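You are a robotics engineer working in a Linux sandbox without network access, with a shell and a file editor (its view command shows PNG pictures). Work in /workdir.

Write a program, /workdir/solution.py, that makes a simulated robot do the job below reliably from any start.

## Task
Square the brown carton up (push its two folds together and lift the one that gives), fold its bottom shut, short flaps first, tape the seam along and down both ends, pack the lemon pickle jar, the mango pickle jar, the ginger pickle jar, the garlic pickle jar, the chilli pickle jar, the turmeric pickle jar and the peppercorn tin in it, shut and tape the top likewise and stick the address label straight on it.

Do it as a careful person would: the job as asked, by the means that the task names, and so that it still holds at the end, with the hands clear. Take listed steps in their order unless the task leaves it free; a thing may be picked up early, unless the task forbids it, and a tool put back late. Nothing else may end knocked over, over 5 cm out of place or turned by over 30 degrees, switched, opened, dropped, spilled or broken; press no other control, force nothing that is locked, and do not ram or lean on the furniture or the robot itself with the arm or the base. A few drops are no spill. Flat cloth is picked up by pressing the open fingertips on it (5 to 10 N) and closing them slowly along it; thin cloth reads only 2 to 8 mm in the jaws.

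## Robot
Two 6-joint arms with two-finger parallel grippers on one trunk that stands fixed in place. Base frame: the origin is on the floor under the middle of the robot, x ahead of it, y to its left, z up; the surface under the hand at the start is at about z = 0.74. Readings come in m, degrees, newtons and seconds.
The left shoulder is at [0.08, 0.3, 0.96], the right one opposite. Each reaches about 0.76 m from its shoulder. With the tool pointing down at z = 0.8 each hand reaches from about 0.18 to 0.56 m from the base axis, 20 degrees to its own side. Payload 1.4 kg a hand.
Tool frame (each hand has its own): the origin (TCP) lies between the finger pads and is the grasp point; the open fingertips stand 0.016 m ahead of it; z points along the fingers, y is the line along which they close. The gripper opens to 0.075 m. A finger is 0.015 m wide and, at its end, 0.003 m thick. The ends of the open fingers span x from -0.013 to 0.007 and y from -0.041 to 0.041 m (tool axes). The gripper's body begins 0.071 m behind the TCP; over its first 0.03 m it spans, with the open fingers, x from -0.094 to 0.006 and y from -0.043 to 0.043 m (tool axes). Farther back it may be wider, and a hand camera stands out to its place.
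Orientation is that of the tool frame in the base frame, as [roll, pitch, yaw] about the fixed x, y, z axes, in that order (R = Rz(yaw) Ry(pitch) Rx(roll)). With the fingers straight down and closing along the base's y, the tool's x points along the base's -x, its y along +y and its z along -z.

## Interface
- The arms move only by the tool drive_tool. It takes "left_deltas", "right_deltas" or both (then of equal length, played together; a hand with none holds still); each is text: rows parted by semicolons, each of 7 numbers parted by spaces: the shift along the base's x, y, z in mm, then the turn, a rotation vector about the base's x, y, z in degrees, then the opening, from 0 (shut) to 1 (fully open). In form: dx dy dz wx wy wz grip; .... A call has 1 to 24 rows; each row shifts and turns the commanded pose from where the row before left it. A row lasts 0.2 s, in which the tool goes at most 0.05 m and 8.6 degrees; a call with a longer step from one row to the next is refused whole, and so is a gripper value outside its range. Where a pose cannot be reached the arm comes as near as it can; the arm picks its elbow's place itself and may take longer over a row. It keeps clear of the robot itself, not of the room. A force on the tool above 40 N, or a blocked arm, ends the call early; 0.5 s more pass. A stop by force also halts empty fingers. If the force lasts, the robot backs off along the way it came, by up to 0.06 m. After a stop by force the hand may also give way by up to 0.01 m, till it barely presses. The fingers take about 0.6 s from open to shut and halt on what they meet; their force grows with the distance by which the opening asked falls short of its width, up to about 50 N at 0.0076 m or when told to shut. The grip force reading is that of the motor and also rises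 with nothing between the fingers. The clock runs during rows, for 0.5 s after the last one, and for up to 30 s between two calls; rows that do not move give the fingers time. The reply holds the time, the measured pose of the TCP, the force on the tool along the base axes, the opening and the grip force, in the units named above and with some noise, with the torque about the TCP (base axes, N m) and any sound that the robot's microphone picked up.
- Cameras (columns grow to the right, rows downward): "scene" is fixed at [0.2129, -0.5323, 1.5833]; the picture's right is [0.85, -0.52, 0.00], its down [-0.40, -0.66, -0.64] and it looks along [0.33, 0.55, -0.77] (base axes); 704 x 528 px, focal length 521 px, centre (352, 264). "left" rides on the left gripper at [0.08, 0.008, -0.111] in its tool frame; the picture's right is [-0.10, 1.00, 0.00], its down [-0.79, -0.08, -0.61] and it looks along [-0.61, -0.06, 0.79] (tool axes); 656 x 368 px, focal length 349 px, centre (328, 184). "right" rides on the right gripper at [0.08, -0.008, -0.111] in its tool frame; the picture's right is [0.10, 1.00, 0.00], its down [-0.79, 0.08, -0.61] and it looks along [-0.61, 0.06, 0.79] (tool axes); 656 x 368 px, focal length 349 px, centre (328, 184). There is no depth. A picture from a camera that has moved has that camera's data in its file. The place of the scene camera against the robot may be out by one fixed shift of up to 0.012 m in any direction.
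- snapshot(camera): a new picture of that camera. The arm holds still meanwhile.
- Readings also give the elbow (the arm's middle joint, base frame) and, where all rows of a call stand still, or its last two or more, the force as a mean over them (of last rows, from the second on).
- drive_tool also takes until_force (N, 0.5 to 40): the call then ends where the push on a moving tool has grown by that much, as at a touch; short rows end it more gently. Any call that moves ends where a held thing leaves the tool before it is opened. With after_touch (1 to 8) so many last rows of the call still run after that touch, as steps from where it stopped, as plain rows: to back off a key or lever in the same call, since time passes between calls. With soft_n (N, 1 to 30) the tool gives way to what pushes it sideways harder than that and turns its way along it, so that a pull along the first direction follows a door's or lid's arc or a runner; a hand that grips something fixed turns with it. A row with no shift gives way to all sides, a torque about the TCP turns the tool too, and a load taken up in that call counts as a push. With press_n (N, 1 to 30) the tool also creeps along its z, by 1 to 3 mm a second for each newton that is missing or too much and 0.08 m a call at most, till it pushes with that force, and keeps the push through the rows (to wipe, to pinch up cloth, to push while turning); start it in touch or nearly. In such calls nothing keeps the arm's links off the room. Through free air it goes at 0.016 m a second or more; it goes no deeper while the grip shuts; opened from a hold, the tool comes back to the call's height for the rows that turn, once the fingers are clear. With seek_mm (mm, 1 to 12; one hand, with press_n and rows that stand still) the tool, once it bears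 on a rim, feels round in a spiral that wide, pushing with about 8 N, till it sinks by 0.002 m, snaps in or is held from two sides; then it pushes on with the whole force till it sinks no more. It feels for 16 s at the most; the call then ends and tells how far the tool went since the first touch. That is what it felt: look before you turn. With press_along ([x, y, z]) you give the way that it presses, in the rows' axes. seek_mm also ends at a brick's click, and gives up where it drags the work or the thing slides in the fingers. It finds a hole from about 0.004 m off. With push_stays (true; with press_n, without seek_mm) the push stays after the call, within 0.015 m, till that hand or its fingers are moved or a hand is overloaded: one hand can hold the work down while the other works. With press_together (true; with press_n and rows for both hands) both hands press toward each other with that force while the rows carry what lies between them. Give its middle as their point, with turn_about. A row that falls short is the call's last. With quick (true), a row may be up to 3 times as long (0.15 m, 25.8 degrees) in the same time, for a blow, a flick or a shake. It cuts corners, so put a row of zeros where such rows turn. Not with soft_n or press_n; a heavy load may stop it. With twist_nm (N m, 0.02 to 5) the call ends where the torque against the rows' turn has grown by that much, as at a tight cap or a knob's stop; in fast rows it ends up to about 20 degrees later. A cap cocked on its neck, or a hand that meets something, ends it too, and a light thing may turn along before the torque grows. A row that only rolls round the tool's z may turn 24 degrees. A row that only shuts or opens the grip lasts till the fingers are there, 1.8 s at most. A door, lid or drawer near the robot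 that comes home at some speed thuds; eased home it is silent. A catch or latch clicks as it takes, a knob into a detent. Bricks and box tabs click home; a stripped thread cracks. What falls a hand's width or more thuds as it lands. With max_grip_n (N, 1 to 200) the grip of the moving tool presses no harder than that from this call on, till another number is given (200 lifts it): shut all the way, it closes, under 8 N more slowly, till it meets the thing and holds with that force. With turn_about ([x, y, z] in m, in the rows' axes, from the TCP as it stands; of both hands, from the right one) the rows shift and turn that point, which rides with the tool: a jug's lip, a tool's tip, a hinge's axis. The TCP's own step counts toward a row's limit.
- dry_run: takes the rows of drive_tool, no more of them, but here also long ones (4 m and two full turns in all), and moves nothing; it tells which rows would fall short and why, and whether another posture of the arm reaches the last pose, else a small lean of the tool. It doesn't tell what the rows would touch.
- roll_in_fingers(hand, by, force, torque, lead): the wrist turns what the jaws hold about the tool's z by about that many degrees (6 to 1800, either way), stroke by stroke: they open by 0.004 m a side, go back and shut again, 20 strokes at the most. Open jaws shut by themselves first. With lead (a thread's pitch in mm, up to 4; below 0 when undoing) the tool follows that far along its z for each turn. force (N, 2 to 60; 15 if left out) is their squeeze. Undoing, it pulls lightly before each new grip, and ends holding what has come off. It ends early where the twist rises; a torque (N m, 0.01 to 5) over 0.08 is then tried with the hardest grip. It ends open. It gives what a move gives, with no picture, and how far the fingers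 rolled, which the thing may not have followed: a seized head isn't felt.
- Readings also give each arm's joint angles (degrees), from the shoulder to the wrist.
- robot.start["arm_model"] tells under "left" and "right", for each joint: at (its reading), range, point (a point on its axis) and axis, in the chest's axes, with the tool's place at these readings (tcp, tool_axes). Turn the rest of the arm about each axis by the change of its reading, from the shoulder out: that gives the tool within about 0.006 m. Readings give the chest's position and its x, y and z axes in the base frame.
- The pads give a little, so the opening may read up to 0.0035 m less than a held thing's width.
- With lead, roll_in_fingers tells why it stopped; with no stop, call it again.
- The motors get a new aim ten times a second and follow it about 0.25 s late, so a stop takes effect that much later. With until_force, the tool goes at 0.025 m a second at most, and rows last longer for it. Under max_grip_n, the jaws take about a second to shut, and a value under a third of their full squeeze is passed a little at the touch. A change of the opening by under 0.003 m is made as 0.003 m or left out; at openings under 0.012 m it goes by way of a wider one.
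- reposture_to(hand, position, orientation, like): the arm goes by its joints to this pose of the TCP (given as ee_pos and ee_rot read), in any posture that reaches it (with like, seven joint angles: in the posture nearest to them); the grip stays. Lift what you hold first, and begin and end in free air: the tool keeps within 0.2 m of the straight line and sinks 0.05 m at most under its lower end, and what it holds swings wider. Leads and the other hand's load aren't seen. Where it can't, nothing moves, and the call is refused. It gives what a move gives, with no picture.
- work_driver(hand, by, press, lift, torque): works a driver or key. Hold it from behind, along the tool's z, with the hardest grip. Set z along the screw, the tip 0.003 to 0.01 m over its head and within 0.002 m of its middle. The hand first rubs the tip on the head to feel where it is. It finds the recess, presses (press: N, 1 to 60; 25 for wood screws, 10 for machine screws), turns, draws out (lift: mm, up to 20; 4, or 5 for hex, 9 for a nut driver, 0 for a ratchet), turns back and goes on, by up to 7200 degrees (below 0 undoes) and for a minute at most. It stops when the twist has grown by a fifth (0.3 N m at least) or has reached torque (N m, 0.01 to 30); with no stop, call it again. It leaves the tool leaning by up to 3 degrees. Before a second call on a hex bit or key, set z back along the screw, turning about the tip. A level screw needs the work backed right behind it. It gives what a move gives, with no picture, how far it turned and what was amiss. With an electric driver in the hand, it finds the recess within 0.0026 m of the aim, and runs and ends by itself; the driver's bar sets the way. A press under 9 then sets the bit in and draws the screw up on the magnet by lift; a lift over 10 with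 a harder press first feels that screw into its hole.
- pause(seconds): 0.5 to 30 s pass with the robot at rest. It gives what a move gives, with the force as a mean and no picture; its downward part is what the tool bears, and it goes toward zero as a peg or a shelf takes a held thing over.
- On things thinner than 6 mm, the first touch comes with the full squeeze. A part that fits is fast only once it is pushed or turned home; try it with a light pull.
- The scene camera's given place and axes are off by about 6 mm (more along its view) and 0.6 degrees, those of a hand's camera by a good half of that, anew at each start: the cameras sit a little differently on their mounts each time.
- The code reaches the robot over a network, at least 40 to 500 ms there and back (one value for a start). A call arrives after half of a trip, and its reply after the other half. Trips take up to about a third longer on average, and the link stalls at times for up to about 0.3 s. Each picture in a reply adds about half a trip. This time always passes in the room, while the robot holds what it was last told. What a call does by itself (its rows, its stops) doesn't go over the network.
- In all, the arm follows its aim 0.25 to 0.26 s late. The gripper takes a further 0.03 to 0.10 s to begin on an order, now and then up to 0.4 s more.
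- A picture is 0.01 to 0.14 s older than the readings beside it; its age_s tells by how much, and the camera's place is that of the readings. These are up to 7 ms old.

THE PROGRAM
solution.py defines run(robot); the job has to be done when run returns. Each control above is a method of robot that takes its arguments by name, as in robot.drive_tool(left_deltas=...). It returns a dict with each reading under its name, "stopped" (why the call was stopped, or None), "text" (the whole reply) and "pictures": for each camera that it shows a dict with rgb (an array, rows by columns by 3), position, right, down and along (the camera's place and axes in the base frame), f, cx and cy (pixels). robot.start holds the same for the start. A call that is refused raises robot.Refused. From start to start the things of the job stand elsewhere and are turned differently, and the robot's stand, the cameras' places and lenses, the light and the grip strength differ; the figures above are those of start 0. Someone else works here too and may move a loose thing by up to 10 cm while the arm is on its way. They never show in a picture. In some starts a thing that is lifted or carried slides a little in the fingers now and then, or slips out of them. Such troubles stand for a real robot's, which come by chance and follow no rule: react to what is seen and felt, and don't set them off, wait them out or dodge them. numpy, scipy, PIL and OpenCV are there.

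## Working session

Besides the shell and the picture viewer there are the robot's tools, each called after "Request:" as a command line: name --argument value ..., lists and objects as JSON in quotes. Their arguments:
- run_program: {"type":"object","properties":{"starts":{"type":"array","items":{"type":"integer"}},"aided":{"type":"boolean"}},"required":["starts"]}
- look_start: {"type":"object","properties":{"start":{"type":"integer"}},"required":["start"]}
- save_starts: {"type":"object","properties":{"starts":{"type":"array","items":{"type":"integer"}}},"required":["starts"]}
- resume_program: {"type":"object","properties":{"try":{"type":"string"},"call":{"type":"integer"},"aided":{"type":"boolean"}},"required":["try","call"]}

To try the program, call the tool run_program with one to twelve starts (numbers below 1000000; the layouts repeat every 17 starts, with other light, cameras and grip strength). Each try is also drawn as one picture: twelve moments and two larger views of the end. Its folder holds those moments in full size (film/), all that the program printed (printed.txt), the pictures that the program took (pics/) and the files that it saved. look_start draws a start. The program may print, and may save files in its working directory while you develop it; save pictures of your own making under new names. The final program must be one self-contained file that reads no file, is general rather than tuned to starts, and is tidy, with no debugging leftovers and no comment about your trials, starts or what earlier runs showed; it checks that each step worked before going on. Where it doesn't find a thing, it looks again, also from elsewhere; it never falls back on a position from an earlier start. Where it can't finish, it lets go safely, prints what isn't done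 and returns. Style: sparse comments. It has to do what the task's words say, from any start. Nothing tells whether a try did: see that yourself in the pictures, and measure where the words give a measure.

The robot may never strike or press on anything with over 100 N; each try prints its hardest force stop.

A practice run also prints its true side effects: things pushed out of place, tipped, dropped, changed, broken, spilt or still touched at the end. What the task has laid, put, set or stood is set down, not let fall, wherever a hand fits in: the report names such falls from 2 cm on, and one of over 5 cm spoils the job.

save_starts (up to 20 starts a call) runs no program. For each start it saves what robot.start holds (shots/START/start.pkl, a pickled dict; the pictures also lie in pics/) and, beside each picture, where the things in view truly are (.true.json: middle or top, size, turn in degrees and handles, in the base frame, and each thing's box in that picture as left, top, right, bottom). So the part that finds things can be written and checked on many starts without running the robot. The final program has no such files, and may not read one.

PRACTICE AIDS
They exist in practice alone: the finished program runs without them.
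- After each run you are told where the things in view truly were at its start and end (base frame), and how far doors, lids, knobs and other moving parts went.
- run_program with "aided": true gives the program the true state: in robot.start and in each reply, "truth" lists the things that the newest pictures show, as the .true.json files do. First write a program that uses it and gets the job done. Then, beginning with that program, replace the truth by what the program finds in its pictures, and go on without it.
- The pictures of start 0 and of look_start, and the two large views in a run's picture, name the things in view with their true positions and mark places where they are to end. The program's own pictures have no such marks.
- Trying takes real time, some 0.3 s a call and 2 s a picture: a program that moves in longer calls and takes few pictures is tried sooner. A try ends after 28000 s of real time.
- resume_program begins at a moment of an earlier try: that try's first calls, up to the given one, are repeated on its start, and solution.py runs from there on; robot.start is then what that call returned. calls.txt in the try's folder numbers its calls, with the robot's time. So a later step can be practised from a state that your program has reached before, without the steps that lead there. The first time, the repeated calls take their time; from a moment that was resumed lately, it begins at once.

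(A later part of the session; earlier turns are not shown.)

View /workdir/tmp/m.png

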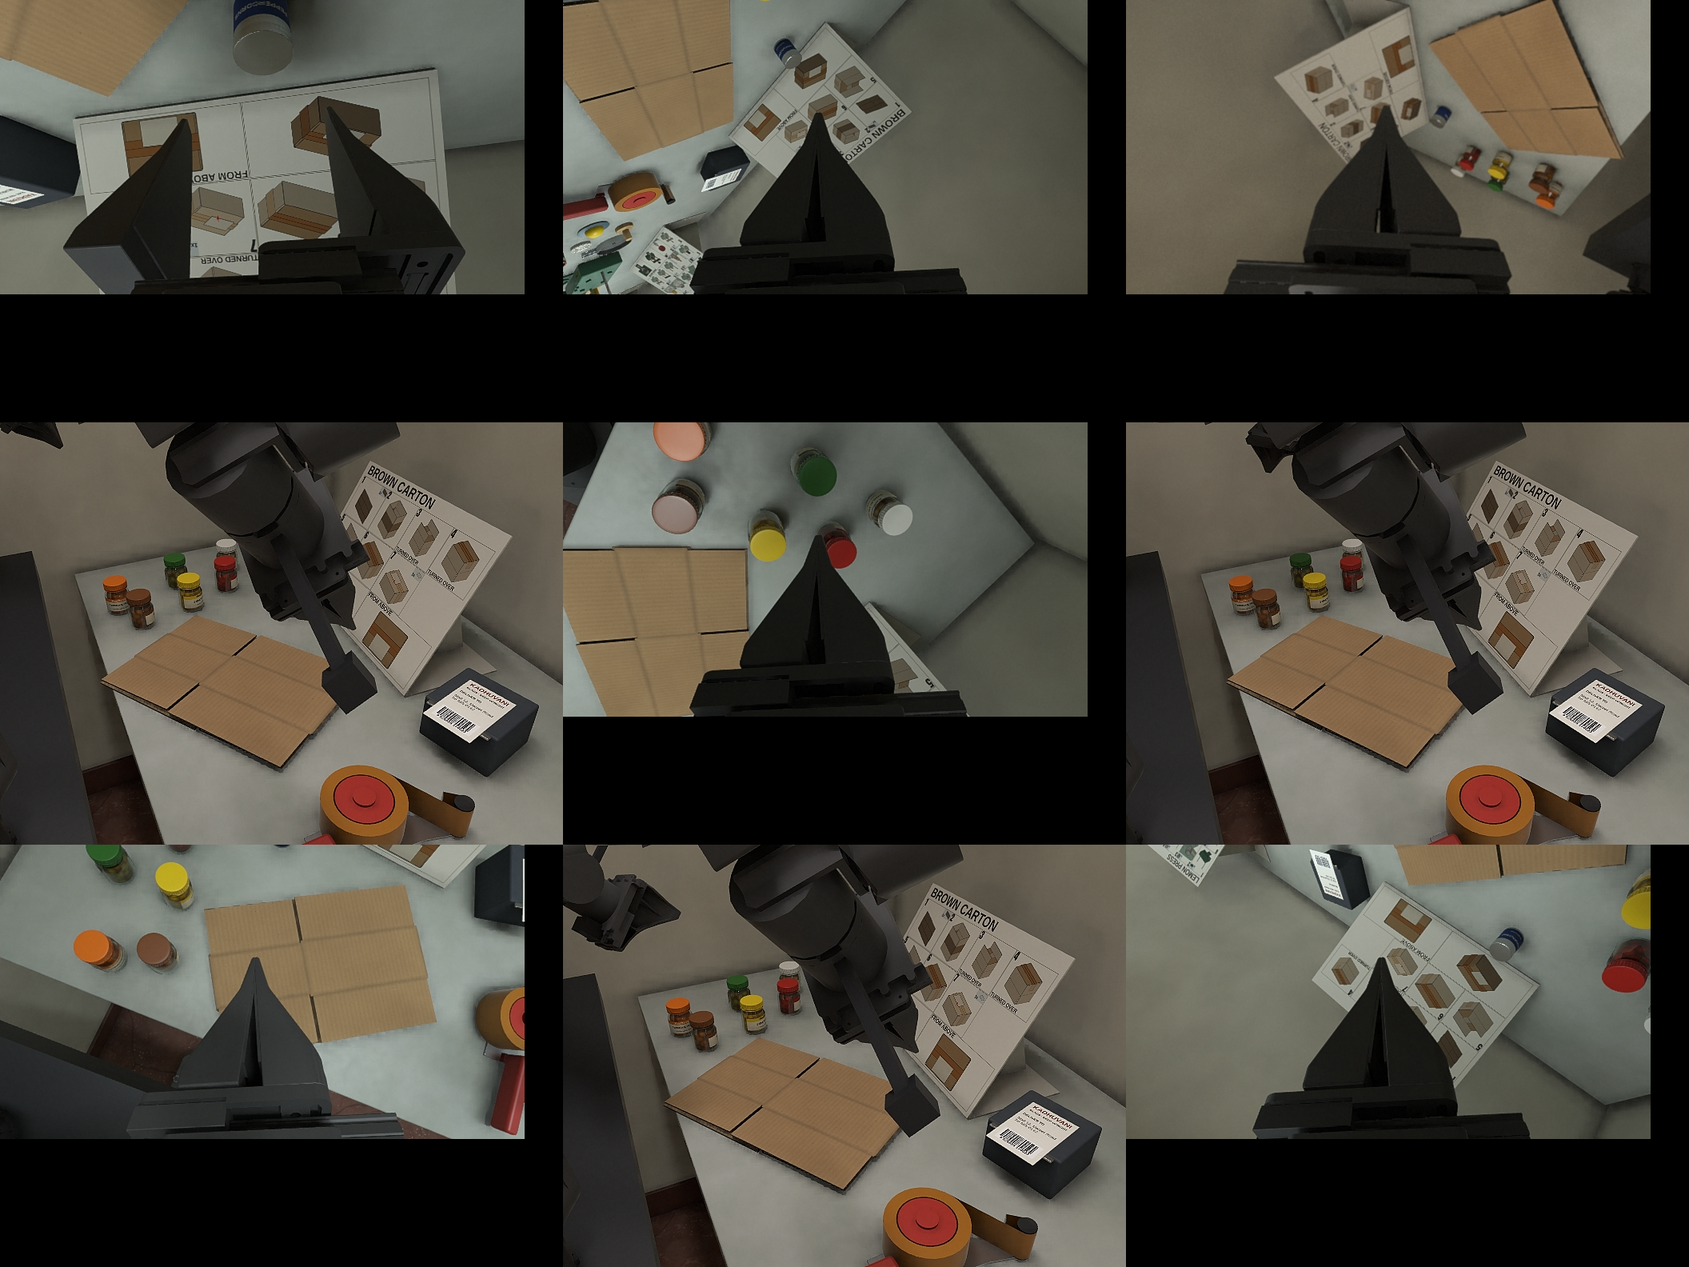

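```bash
cd /workdir; ls; wc -l dev/*.py solution.py; cat tmp/stub.py; cat build.py
```

```text
build.py
dev
dev_old
dev_v2
dev_v3
dev_v4
dev_v5
dev_v6
dev_v7
dev_v8
dev_v9
pics
runs
shots
solution.py
start0
tmp
   102 dev/box.py
   134 dev/devtools.py
   347 dev/eyes.py
    49 dev/gun.py
    47 dev/jars.py
   773 dev/job.py
   215 dev/kin.py
     7 dev/layouts.py
   159 dev/motion.py
   150 dev/shape.py
   248 dev/sight.py
    25 dev/viz.py
  2079 solution.py
  4335 total
import sys; sys.path.insert(0,'/workdir/dev')
from devtools import *
def run(robot): play(robot, troubles=3)
import re,sys
parts=[('kin','Geometry and the arms'),('shape','Keeping clear'),('motion','Moving'),('sight','Pictures'),('box','The carton and the label'),('gun','The tape gun'),('jars','The goods'),('eyes','Finding things'),('job','The job')]
head='''"""Squares up, tapes, packs and labels a brown carton with two soft arms and three cameras."""
import collections
import contextlib
import functools
import heapq
import itertools
import math
import re

import cv2
import numpy as np
from scipy import ndimage
from scipy.optimize import least_squares
from scipy.spatial.transform import Rotation
'''
out=head
for name,title in parts:
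    s=open('/workdir/dev/%s.py'%name).read()
    s=re.sub(r'^(from \S+ import .*|import .*)\n','',s,flags=re.M)
    s=re.sub(r'\n    def report\(self, \*what\):\n        pass\n','',s)
    s=re.sub(r'^ *self\.report\(.*\n','',s,flags=re.M).strip()
    out+='\n\n# ---- %s ----\n\n%s\n'%(title,s)
compile(out,'solution.py','exec'); open(sys.argv[1] if sys.argv[1:] else '/workdir/solution.py','w').write(out); print(len(out.splitlines()),'lines, longest',max(map(len,out.splitlines())))
```

```bash
cd /workdir; cat dev/job.py | sed -n 1,420p
```

```text
from eyes import *


class Goods(Eyes):
    """Moving the jars and the tin."""

    def way_to(self, hand, name, lean, top=None, avoid=()):
        others = [other for key, other in self.jars.items() if key != name] + list(avoid)
        return jar_grip(hand, self.jars[name] if top is None else top, lean, -0.005 if name == TIN and not lean else 0.003, others, self.furniture())

    def take(self, hand, name, lean):
        """Lifts one of the goods and returns the tool's height over its foot, or None if it has to be tried anew."""
        top, path = self.jars[name], self.way_to(hand, name, lean)[1]
        self.travel({hand: path[0]}, grip={hand: 1}, rest=1)
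        seen = self.check_lid(hand, name)
        self.report('lid', name, seen, top, lean)
        if seen is None:
            self.locate(name)
            seen = self.jars[name]
        if np.linalg.norm(seen - top) < 0.018 and self.way_to(hand, name, lean)[0] > 0.3:
            return self.lift(hand, name, path, seen - top)
        self.jars[name] = seen

    def lift(self, hand, name, path, shift=0 * X):
        top = self.jars[name]
        if np.linalg.norm(self.aim[hand].p - path[0].p) > 0.02:
            self.travel({OTHER[hand]: WATCH[OTHER[hand]], hand: path[0]}, grip={hand: 1})
        bias = shift + self.settle(hand, path[1].shifted(shift), 1)
        self.go({hand: path[2].shifted(bias)}, speed=0.08)
        self.jaws(hand, 0, 30)
        height = self.pose[hand].p[2] - TABLE
        self.undo = lambda: self.put(hand, name, path, top, height)
        del self.jars[name]
        self.go({hand: [loaded(hand, path[2].shifted(bias + up * Z), 2 * Z) for up in (0.01, 0.09)]}, speed=0.07, rest=1)
        if self.width[hand] < 0.035:
            raise Trouble('the %s is not in the jaws' % name)
        self.held[hand] = moved(Pose(r=path[2].r.T), np.array([[0, 0, -0.015, 0.027], [0, 0, 0.025 - height, 0.03]]))
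        return height

    def put(self, hand, name, path, top, height):
        low = Pose(top * vec(1, 1, 0) + (TABLE + height) * Z, path[2].r)
        self.travel({hand: low.shifted(0.1 * Z)})
        bias = self.settle(hand, low.shifted(0.02 * Z), 1, 0.15)
        self.go({hand: low.shifted(bias - 0.003 * Z)}, speed=0.05, rest=1)
        self.jaws(hand, 1)
        self.jars[name], self.undo, self.held = top, None, {}
        self.go({hand: [path[1], path[0]]}, speed=0.15)

    def stand_again(self, name, frame):
        """Stands a toppled jar up or, failing a grip for that, lays it down the right way round; False if there is no room."""
        others, blocks = [top for key, top in self.jars.items() if key != name], self.furniture()
        half, radius = SIZES[name][:2]

        def way(hand, low, least=0.55):
            path = [low.shifted(up * Z - back * low.r[:, 2]) for up, back in ((0.07, 0.04), (0.025, 0.03), (0, 0))]
            return path if roominess(hand, path, others, blocks, least) > least else None

        def goals(hand, upright):
            turns = (0, 35, -35, 70, -70, 90, -90) if upright else (90, -90, 110, -110, 75, -75)
            for top, turn in itertools.product(self.free_places(hand, name, ())[::3][:40], turns):
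                x, y, toward = *top[:2], bearing(top - foot(L)) + turn
                side = Pose((x, y, TABLE + radius), tool_axes(-heading(toward), -Z))
                if upright or all(way(L, side.turned(rot(Z, slip)) @ side_grips([45])[0]) for slip in (-10, 10)):
                    yield top, level(x, y, TABLE + half, toward) if upright else side

        for least, skew, leans in itertools.product((0.55, 0.2), (0, 18, -18), ((45, 35, 55), (70, 90, 110, 125, 140))):
            for hand, grip in itertools.product((L, R), side_grips(leans)):
                path = way(hand, frame.turned(rot(Z, skew)) @ grip, least)
                for top, goal in goals(hand, leans[0] < 60) if path else ():
                    down_again = way(hand, goal @ grip, least)
                    if down_again:
                        above = self.lift(hand, name, path) - radius - grip.p @ frame.r[2]
                        self.put(hand, name, down_again, top, down_again[2].p[2] - TABLE + above)
                        return True
        return False

    def rake(self, name, frame):
        """Rolls a toppled jar a little toward the open table under the fingertips; False if there is no room."""
        others = [top for key, top in self.jars.items() if key != name]
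        crest, way = frame.p + (SIZES[name][1] - 0.003) * Z, (vec(0.43, 0.3, 0) - frame.p) * vec(1, 1, 0)
        for yaw, lean in itertools.product((0, 25, -25, 45), LEANS) if np.linalg.norm(way) > 0.08 else ():
            axes = down(bearing(crest - foot(L)) + yaw, lean)
            path = [tip_pose(crest + along * unit(way) + up * Z, axes) for along, up in ((-0.016, 0.04), (-0.016, 0), (0.025, 0), (0.025, 0.04))]
            if roominess(L, path, others, self.furniture(), opening=0.026) > 0.1:
                self.travel({L: path[0]}, grip={L: 0.35})
                bias = self.settle(L, path[0], 1)
                self.go({L: [loaded(L, pose.shifted(bias), -force * Z) for pose, force in zip(path[1:], (3, 3, 0))]}, speed=0.04)
                return True
        return False

    def locate(self, name):
        for _ in range(10):
            frame = self.find_jar(name)
            if frame is None:
                return
            self.jars[name] = vec(*frame.p[:2], TOPS[name])
            if not self.stand_again(name, frame) and not self.rake(name, frame):
                self.make_way(name)
        raise Trouble('the %s cannot be stood up again' % name)

    def free_places(self, hand, name, avoid):
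        """Where a hand may set one of the goods down, the handiest for the left hand first."""
        spots = plane(0.315, 0.63, -0.1, min(0.445, self.edge - 0.04), TOPS[name], 0.02).reshape(-1, 3)
        others = np.array([top for key, top in self.jars.items() if key != name] + list(avoid) + [self.jars[name]])
        room = np.linalg.norm((spots[:, None] - others)[..., :2], axis=2).min(1)
        blocks = self.furniture() + (self.reserved if hand == L else [])
        clear = clearance(spots[:, None] * vec(1, 1, 0) + (TABLE + 0.01) * Z, np.zeros(1), blocks) > 0.04
        reach = np.linalg.norm((spots - foot(L))[:, :2], axis=1)
        cost = 3 * np.maximum(reach - 0.46, 0) + np.maximum(0.085 - room, 0) + 0.2 * np.abs(spots[:, 1] - 0.4) - 0.2 * reach
        good = clear & (room > 0.066) & (reach < 0.62)
        return spots[good][np.argsort(cost[good])]

    def relocate(self, name, then=None, avoid=(), hands=(L, R)):
        """Moves one of the goods to a free place, where it can `then` be taken at that lean; False if there is no way."""
        for hand, lean in itertools.product(hands, LEANS):
            if self.way_to(hand, name, lean)[0] > 0.45:
                for top in self.free_places(hand, name, avoid)[:60]:
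                    merit, path = self.way_to(hand, name, lean, top)
                    if merit > 0.55 and (then is None or self.way_to(L, name, then, top)[0] > 0.6):
                        self.travel({OTHER[hand]: WATCH[OTHER[hand]]})
                        height = self.take(hand, name, lean)
                        if height:
                            self.put(hand, name, path, top, height)
                        return True
        return False

    def make_way(self, name):
        """Moves the neighbour that most hinders the left hand on its way to one of the goods."""
        top = self.jars[name]
        lane = [top + d * unit((foot(L) - top) * vec(1, 1, 0)) for d in (0.03, 0.07, 0.11, 0.15)]
        for other in sorted(set(self.jars) - {name}, key=lambda other: np.linalg.norm(self.jars[other] - lane[1])):
            if self.given_way[name, other] < 2 and self.relocate(other, avoid=lane, hands=[L]):
                self.given_way[name, other] += 1
                return
        raise Trouble('there is no room to take the %s' % name)

    def tidy(self, *zones):
        """Moves the goods out of these blocks, and from where the carton is to be worked on."""
        self.reserved = [beyond(0.11 * Y, -Y), (level(*PACKING[:2], TABLE, PACKING[2]), vec(0.13, 0.1, 1)), *zones]
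        for name in GOODS:
            if name not in self.jars and name not in self.packed:
                self.locate(name)
        for _ in range(20):
            names = [name for name, top in self.jars.items() if clearance(top[None], np.zeros(1), self.reserved) < 0.033]
            if not names:
                return
            names.sort(key=lambda name: -np.linalg.norm(self.jars[name] - foot(L)))
            if not any(self.relocate(name, hands=[hand]) for hand in (L, R) for name in names):
                self.make_way(names[-1])
        raise Trouble('the goods stay in the way')

    def fetch(self, name, lean):
        for _ in range(10):
            if self.way_to(L, name, lean)[0] > 0.45:
                height = self.take(L, name, lean)
                if height:
                    return height
            elif not self.relocate(name, lean):
                self.make_way(name)
        raise Trouble('the %s cannot be taken' % name)

    def stow(self, name, x, y, entry, lean, camera):
        """Lowers one of the goods into the carton well clear of the flaps and the others, and only then moves it up to the wall."""
        height, box = self.fetch(name, lean), self.carton.frame
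        low = max(FLOOR, 0.814 - height - 0.0003 * lean)

        def over(along, across, z):
            return Pose((box @ vec(along, across * y, 0)) * vec(1, 1, 0) + (z + height) * Z, down(bearing(box.r @ -camera), lean))

        way_in = [over(0.94 * entry, 0.65, 0.94), over(0.94 * entry, 0.65, 0.85), over(entry, 0.82, 0.832)]
        self.travel({L: way_in[0]})
        self.go({L: way_in[1]}, speed=0.12)
        bias = self.settle(L, way_in[2])
        self.go({L: [over(entry, 0.82, low + 0.012).shifted(bias), over(x, 1, low + 0.008).shifted(bias)]}, speed=0.06)
        self.go({L: over(x, 1, low - 0.002).shifted(bias)}, speed=0.04, rest=1)
        self.report('stow', name, self.pose[L].p[2] - height, x, y)
        if self.width[L] < 0.035 or self.pose[L].p[2] - height > FLOOR + 0.022:
            self.go({L: way_in[::-1]}, speed=0.12)
            raise Trouble('the %s does not reach the floor of the carton' % name)
        self.jaws(L, (self.width[L] + 0.011) / 0.075)
        self.undo, self.held = None, {}
        self.packed.append(name)
        self.go({L: [over(0.95 * x, 0.95, 0.79).shifted(bias), over(0.8 * x, 0.65, 0.83), over(0.8 * x, 0.65, 0.89)]}, speed=0.12)


class Folding(Goods):
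    """Squaring, turning and folding the carton."""

    def pinch(self, hand):
        self.jaws(hand, 0)
        self.report('flap', self.width[hand])
        if self.width[hand] < 0.0015:
            raise Trouble('the flap is not in the jaws')

    def square(self):
        """The flat carton only gives to a push that meets the free fold right at its crease, 9 mm over the table."""
        pad = vec(-0.003, -0.0375, 0.016)

        def hands(angle, force=0.0, off=0.0, lift=0.0, weight=0.0):
            """The left fingertips stop one fold; a pad of the right hand takes the other fold round its arc."""
            base, a = self.carton.frame, math.radians(angle)
            turn, late, aside = base.r @ rot(Z, -90), np.clip((angle - 80) / 20, 0, 1), np.clip((base @ (HALF_L * X))[0] - 0.35, -0.035, 0)
            stop = base @ vec(HALF_L + 0.014, aside, lift + level_of[L])
            fold = base @ vec(0.014 - HALF_L - off - 2 * HALF_W * math.cos(a), aside, 2 * HALF_W * math.sin(a) + lift + level_of[R])
            left = eased(L, tip_pose(stop, turn @ rot(X, -35 - 0.08 * min(angle, 80)) @ down()))
            right = eased(R, tip_pose(fold, turn @ rot(Y, -25 * late) @ rot(X, 25 - 22 * late) @ down(), pad), 8, pad)
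            push = force * unit(stop - fold)
            return {L: loaded(L, left, -0.8 * push * vec(1, 1, 0) - 3 * Z * (force > 0)), R: loaded(R, right, push - weight * Z)}

        def arc(start, end, force, sides=(L, R), rest=1, **more):
            poses = [hands(angle, force, **more) for angle in np.linspace(start, end, 2 + int(abs(end - start) / 5))[1:]]
            self.go({h: [pose[h] for pose in poses] for h in sides}, speed=0.08, rest=rest)
            self.report('arc', end, np.linalg.norm(self.tip(L) - self.pose[R] @ pad), self.tip(L)[2], (self.pose[R] @ pad)[2])
            return np.linalg.norm(self.tip(L) - self.pose[R] @ pad)

        def buckle(height):
            self.go(hands(0, off=0.032, lift=0.014))
            self.go(hands(0, off=0.032, lift=-0.008), speed=0.022, rest=1)
            level_of[L], crease = self.tip(L)[2] - TABLE, min(TABLE + 0.005, (self.pose[R] @ pad)[2]) + height
            level_of[R] = crease - TABLE - 0.001
            for _ in range(5):
                self.go(hands(0, off=0.026), speed=0.05)
                self.go(hands(0, 2), speed=0.04, rest=1)
                miss = crease - (self.pose[R] @ pad)[2]
                self.report('miss', miss, crease)
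                if abs(miss) < 0.0016:
                    break
                level_of[R] += 0.7 * miss
            level_of[R] -= 0.002
            if arc(0, 0, 8) > 0.365 and min(arc(0, 8, 18), arc(8, 14, 24), arc(14, 25, 18)) > 0.345:
                if 0.328 < arc(25, 45, 12) < 0.358:
                    return True
            self.go({h: self.pose[h] for h in (L, R)}, speed=0.08)
            self.go({R: [self.pose[R].shifted(-0.01 * self.carton.frame.r[:, 0] - (self.pose[R] @ pad - TABLE - 0.025) * Z), hands(0, off=0.032, lift=0.025)[R]]}, speed=0.08)
            return False

        def drag(way):
            """Slides the flat carton away from the tape gun under the right pad."""
            steps = ((0, 0, 0.03, 0), (0, 0, 0.012, 5), (4, way, 0.012, 6), (0, way, 0.04, 0))
            self.travel({R: hands(0, off=-0.17, lift=0.05)[R]}, grip={R: 1})
            self.go({R: [hands(0, force, -0.17 - gone, lift, weight)[R] for force, gone, lift, weight in steps]}, speed=0.04)
            self.carton = self.carton.moved(self.carton.place + way * heading(self.carton.place[2]))

        heights = [0.0085, 0.007, 0.01, 0.0085]
        for _ in range(8):
            frame, angle, level_of = self.carton.frame, self.carton.angles[0], {L: 0.0, R: 0.0}
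            self.tidy((frame, vec(0.225, 0.13, 1)), (frame @ Pose((0.2, -0.035, 0)), vec(0.05, 0.04, 1)))
            room = room_for(R, [hands(angle, off=0.032)[R]], [gun_block(self.gun)])
            if room < 0.008 and angle < 12:
                drag(0.02 - room)
                continue
            before = self.carton
            self.travel(hands(angle, off=0.032, lift=0.1), grip={L: 0, R: 1}, rest=1)
            if not self.fit_carton([self.look(name) for name in (L, R, 'scene')], [before]):
                self.watch(before.folded(40))
            elif self.carton.near(before.place, 0.015, 5) and angle >= 12:
                self.go(hands(angle, off=0.032))
                arc(angle, angle, 8)
                break
            elif self.carton.near(before.place, 0.015, 5) and heights and buckle(heights.pop(0)):
                angle = 45
                break
        else:
            raise Trouble('the flat carton does not give')
        for end, force in ((60, 8), (80, 5)):
            if end > angle:
                arc(angle, end, force)
                angle = end
        arc(angle, 102, 3, [R], weight=12)
        self.go({L: [self.aim[L].shifted(self.carton.frame.r @ v) for v in (vec(0.03, 0, 0.12), vec(0.12, 0.03, 0.22))]})
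        arc(102, 134, 0, [R], 15, weight=12)
        arc(134, 100, 0, [R], lift=0.008)
        self.go({R: self.aim[R].shifted(self.carton.frame.r @ vec(-0.1, 0, 0.04))})
        self.carton = self.carton.folded(85)
        self.watch(self.carton, self.carton.folded(45))
        if not 72 < self.carton.angles[0] < 108:
            raise Trouble('the carton does not stay square')

    def stand_up(self):
        """The left hand takes the upper near flap and stands the tube on its far end."""
        if self.carton.stance == LYING:
            goal, angle = Carton(BOTTOM_UP, BOTTOM_WORK), math.radians(self.carton.angles[0])
            tube = self.carton.frame @ level(-2 * HALF_W * math.cos(angle), 0, HALF_W * (2 * math.sin(angle) - 1), -90)
            path = max((tipping(tube, goal.frame.shifted(vec(0.02, 0.003, 0)), skew) for skew in (48, 40, 56, 32, 64)), key=lambda path: min(ease_of(L, path), 1))
            self.travel({L: path[0]}, grip={L: 0.8})
            self.go({L: path[1]}, speed=0.1, rest=1)
            self.go({L: path[2]}, grip={L: 0}, speed=0.03)
            self.pinch(L)
            self.guesses.append(goal)
            self.go({L: path[3:-2]}, speed=0.12, turn=25, rest=1)
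            self.go({L: path[-2:]}, speed=0.08, turn=25, rest=1)
            self.jaws(L, 0.4)
            self.go({L: [path[-1].shifted(-0.06 * path[-1].r[:, 2]), path[-1].shifted(0.05 * Z - 0.08 * path[-1].r[:, 2])]}, speed=0.12)
            self.carton = goal
            self.watch()
        if self.carton.stance != BOTTOM_UP:
            raise Trouble('the carton has not come to stand')
        self.shift(BOTTOM_WORK)

    def shift(self, place, within=0.011, turned=4):
        """The left hand slides the carton by a flap that stands up, till it stands well enough."""
        aim = np.array(place, float)
        for k in range(4):
            if self.carton.near(place, within + 0.003 * k, turned + k):
                return
            box, goal = self.carton.frame, self.carton.moved(place)
            if self.carton.angles[0] < 45:
                hold = box @ tip_pose(vec(HALF_L - 0.002, 0, FLAP - 0.04), tool_axes(-Z, Y))
                edge = flap_frame(box, X, self.carton.angles[0]) @ vec(0, FLAP, 0)
                path = [Pose(edge + 0.036 * Z, hold.r), Pose(edge - 0.005 * Z, hold.r), hold.shifted(0.006 * Z)]
            else:
                path = [self.pinching(-Y, self.carton.angle_of(-Y), back) for back in (0.06, 0)]
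            self.travel({L: path[0]}, grip={L: 0.8})
            self.go({L: path[1:]}, speed=0.1)
            self.pinch(L)
            self.guesses.append(goal)
            self.settle(L, goal.moved(aim).frame @ box.inv() @ path[-1].shifted((self.pose[L].p - path[-1].p) * Z), speed=0.08)
            self.go({L: self.pose[L].shifted(0.005 * Z)}, grip={L: 0.5}, rest=1)
            self.go({L: self.aim[L].shifted(-0.06 * self.aim[L].r[:, 2])})
            self.carton = goal
            self.watch()
            aim += 0.6 * np.clip(place - self.carton.place, (-0.02, -0.02, -8), (0.02, 0.02, 8))
        if not self.carton.near(place, within + 0.014, turned + 5):
            raise Trouble('the carton does not come to its place')

    def on_flap(self, hand, flap, angle, reach=0.066, off=0.004, force=0.0, tip=TIP):
        """The command that sets a fingertip on a flap, given as its wall's normal, a place along it and the tool's axes."""
        out, along, axes = flap
        frame = flap_frame(self.carton.frame, out, angle)
        pose = eased(hand, tip_pose(frame @ vec(along, reach, off), axes, tip), 12, tip)
        return loaded(hand, pose, -force * unit(frame.r[:, 2] + 0.5 * Z * abs(out[1])))

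    def start_short(self, out):
        """Starts a short flap by the right wrist; pushed from upright, it would shear the open tube."""
        def holding(angle, back=0.0, force=0.0):
            pinch = tip_pose((0.053 + back) * Y - 0.005 * out, tool_axes(-0.64 * out - Y, out))
            return loaded(R, eased(R, flap_frame(self.carton.frame, out, angle) @ pinch, 6), -force * Z)

        start = self.carton.angle_of(out)
        self.travel({R: holding(start, 0.055)}, grip={R: 0.7})
        self.go({R: holding(start)}, speed=0.1, rest=1)
        self.pinch(R)
        self.go({R: [holding(angle, force=3) for angle in np.linspace(start, 52, 5)]}, turn=25, rest=3)
        self.go({R: holding(30)}, turn=25)
        self.go({R: holding(28)}, grip={R: 0.3}, rest=1)
        self.go({R: holding(28, 0.055)}, speed=0.12)
        self.carton = self.carton.with_flap(out, 25)
        self.report('pressed')

    def fold_short(self):
        """Bends both short flaps far into the empty carton, so that they stay about level."""
        def at(h, angle, reach, off=0.005):
            axes = down(self.carton.place[2] + 90 + 90 * SIDE[h], np.interp(angle, (60, 110, 163), (30, 26, 13)))
            return self.on_flap(h, (X * SIDE[h], 0, axes), angle, reach, off, np.clip(0.05 * angle - 1, 0, 6))

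        if min(self.carton.angles[:2]) >= 65:
            return
        for out in ENDS:
            if self.carton.angle_of(out) < 18:
                self.start_short(out)
        self.watch(self.carton)
        start = min(*self.carton.angles[:2], 50) - 5
        steps = [step for step in ((40, 0.066), (65, 0.066), (90, 0.06), (110, 0.06), (135, 0.054), (163, 0.05)) if step[0] > start]
        self.travel({h: at(h, start, 0.09, 0.032) for h in (L, R)}, grip={L: 0, R: 0})
        self.go({h: [at(h, start, 0.066, 0.016)] + [at(h, *step) for step in steps] for h in (L, R)}, speed=0.1, rest=4)
        self.go({h: [at(h, *step) for step in steps[-2:-6:-1]] + [at(h, 45, 0.075, 0.025)] for h in (L, R)}, speed=0.15)
        self.carton = self.carton.folded(90, 90, *self.carton.angles[2:])
        self.watch(self.carton)
        if min(self.carton.angles[:2]) < 65:
            raise Trouble('a short flap stands up again')

    def pinching(self, out, angle, back=0.0, force=0.0):
        """The left tool's command that holds a long flap by its near end, with the carton pressed down against the crease's stiffness."""
        box, along = self.carton.frame, -out[1] * X
        pinch = tip_pose((0.083 + back) * along + 0.042 * Y, tool_axes(-0.42 * Y - 0.91 * along, along))
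        return loaded(L, eased(L, flap_frame(box, out, angle) @ pinch, 6), -force * Z, box @ vec(0.06, 0, 0))

    def roll_in(self, out):
        """Turns a long flap inward by the wrist; a push from the side would only shove the carton away."""
        start = self.carton.angle_of(out)
        self.travel({L: self.pinching(out, start, 0.06)}, grip={L: 0.7})
        self.go({L: self.pinching(out, start)}, speed=0.1, rest=1)
        self.pinch(L)
        self.go({L: [self.pinching(out, angle, force=6 - angle / 60) for angle in np.linspace(start, 72, 7)]}, turn=25, rest=1)
        if self.tip(L)[2] > self.carton.frame.p[2] + 0.038:
            self.go({L: [self.pinching(out, angle, force=4) for angle in (55, 40, 30)]}, turn=25)
            raise Trouble('a long flap does not turn in')
        self.carton = self.carton.with_flap(out, 70)

    def crease(self, out):
        """The right fingertips take a long flap over from the left hand and press it flat, so that it comes only half way up again."""
        flap = out, 0.02 * out[1], down(self.carton.place[2] - 78, 20)
        self.travel({R: self.on_flap(R, flap, 70, 0.062, 0.06)}, grip={R: 0})
        self.go({R: [self.on_flap(R, flap, 70, 0.062, 0.02), self.on_flap(R, flap, 72, 0.062, force=6)]}, speed=0.08)
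        self.go({L: self.pinching(out, 71)}, grip={L: 0.15})
        self.go({L: self.pinching(out, 71, 0.055)}, speed=0.1)
        self.go({R: [self.on_flap(R, flap, 80, 0.06, force=8), self.on_flap(R, flap, 92, 0.058, force=10)]}, speed=0.06, rest=4)
        self.go({R: [self.on_flap(R, flap, 58, 0.062, force=1), self.on_flap(R, flap, 40, off=0.01), self.on_flap(R, flap, 40, 0.08, 0.06)]}, speed=0.1)
        self.carton = self.carton.with_flap(out, 48)

    def fold_long(self):
        for out in (-Y, Y):
            if self.carton.angle_of(out) < 38:
                self.roll_in(out)
                self.crease(out)
                self.watch(self.carton)
            self.shift(TAPING[self.carton.stance], 0.026, 10)
        if min(self.carton.angles[2:]) < 32 or min(self.carton.angles[:2]) < 25:
            raise Trouble('the flaps do not stay folded')

    def fold_top(self):
        """The goods keep the short flaps from being creased, so the right jaws hold both down till a long flap lies on them."""
        self.shift(TOP_WORK)
        seam, pad = self.carton.place[2], vec(-0.003, -0.0385, 0.016)
        near, far = (X, -0.012, down(seam + 180, 62)), (-X, -0.04, down(seam - 90, 12))
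        first, second = np.minimum(self.carton.angles[:2], 5)
        self.travel({L: self.on_flap(L, near, first, 0.06, 0.03), R: self.on_flap(R, far, second, 0.11, 0.03, tip=pad)}, grip={L: 0, R: 1})
        self.go({L: self.on_flap(L, near, first, 0.06, 0.01), R: self.on_flap(R, far, second, 0.062, 0.02, tip=pad)}, speed=0.1)
        bias = np.zeros(3)
        for a, b in ((20, 12), (45, 30), (75, 50), (101, 70), (101, 78), (101, 80)):
```

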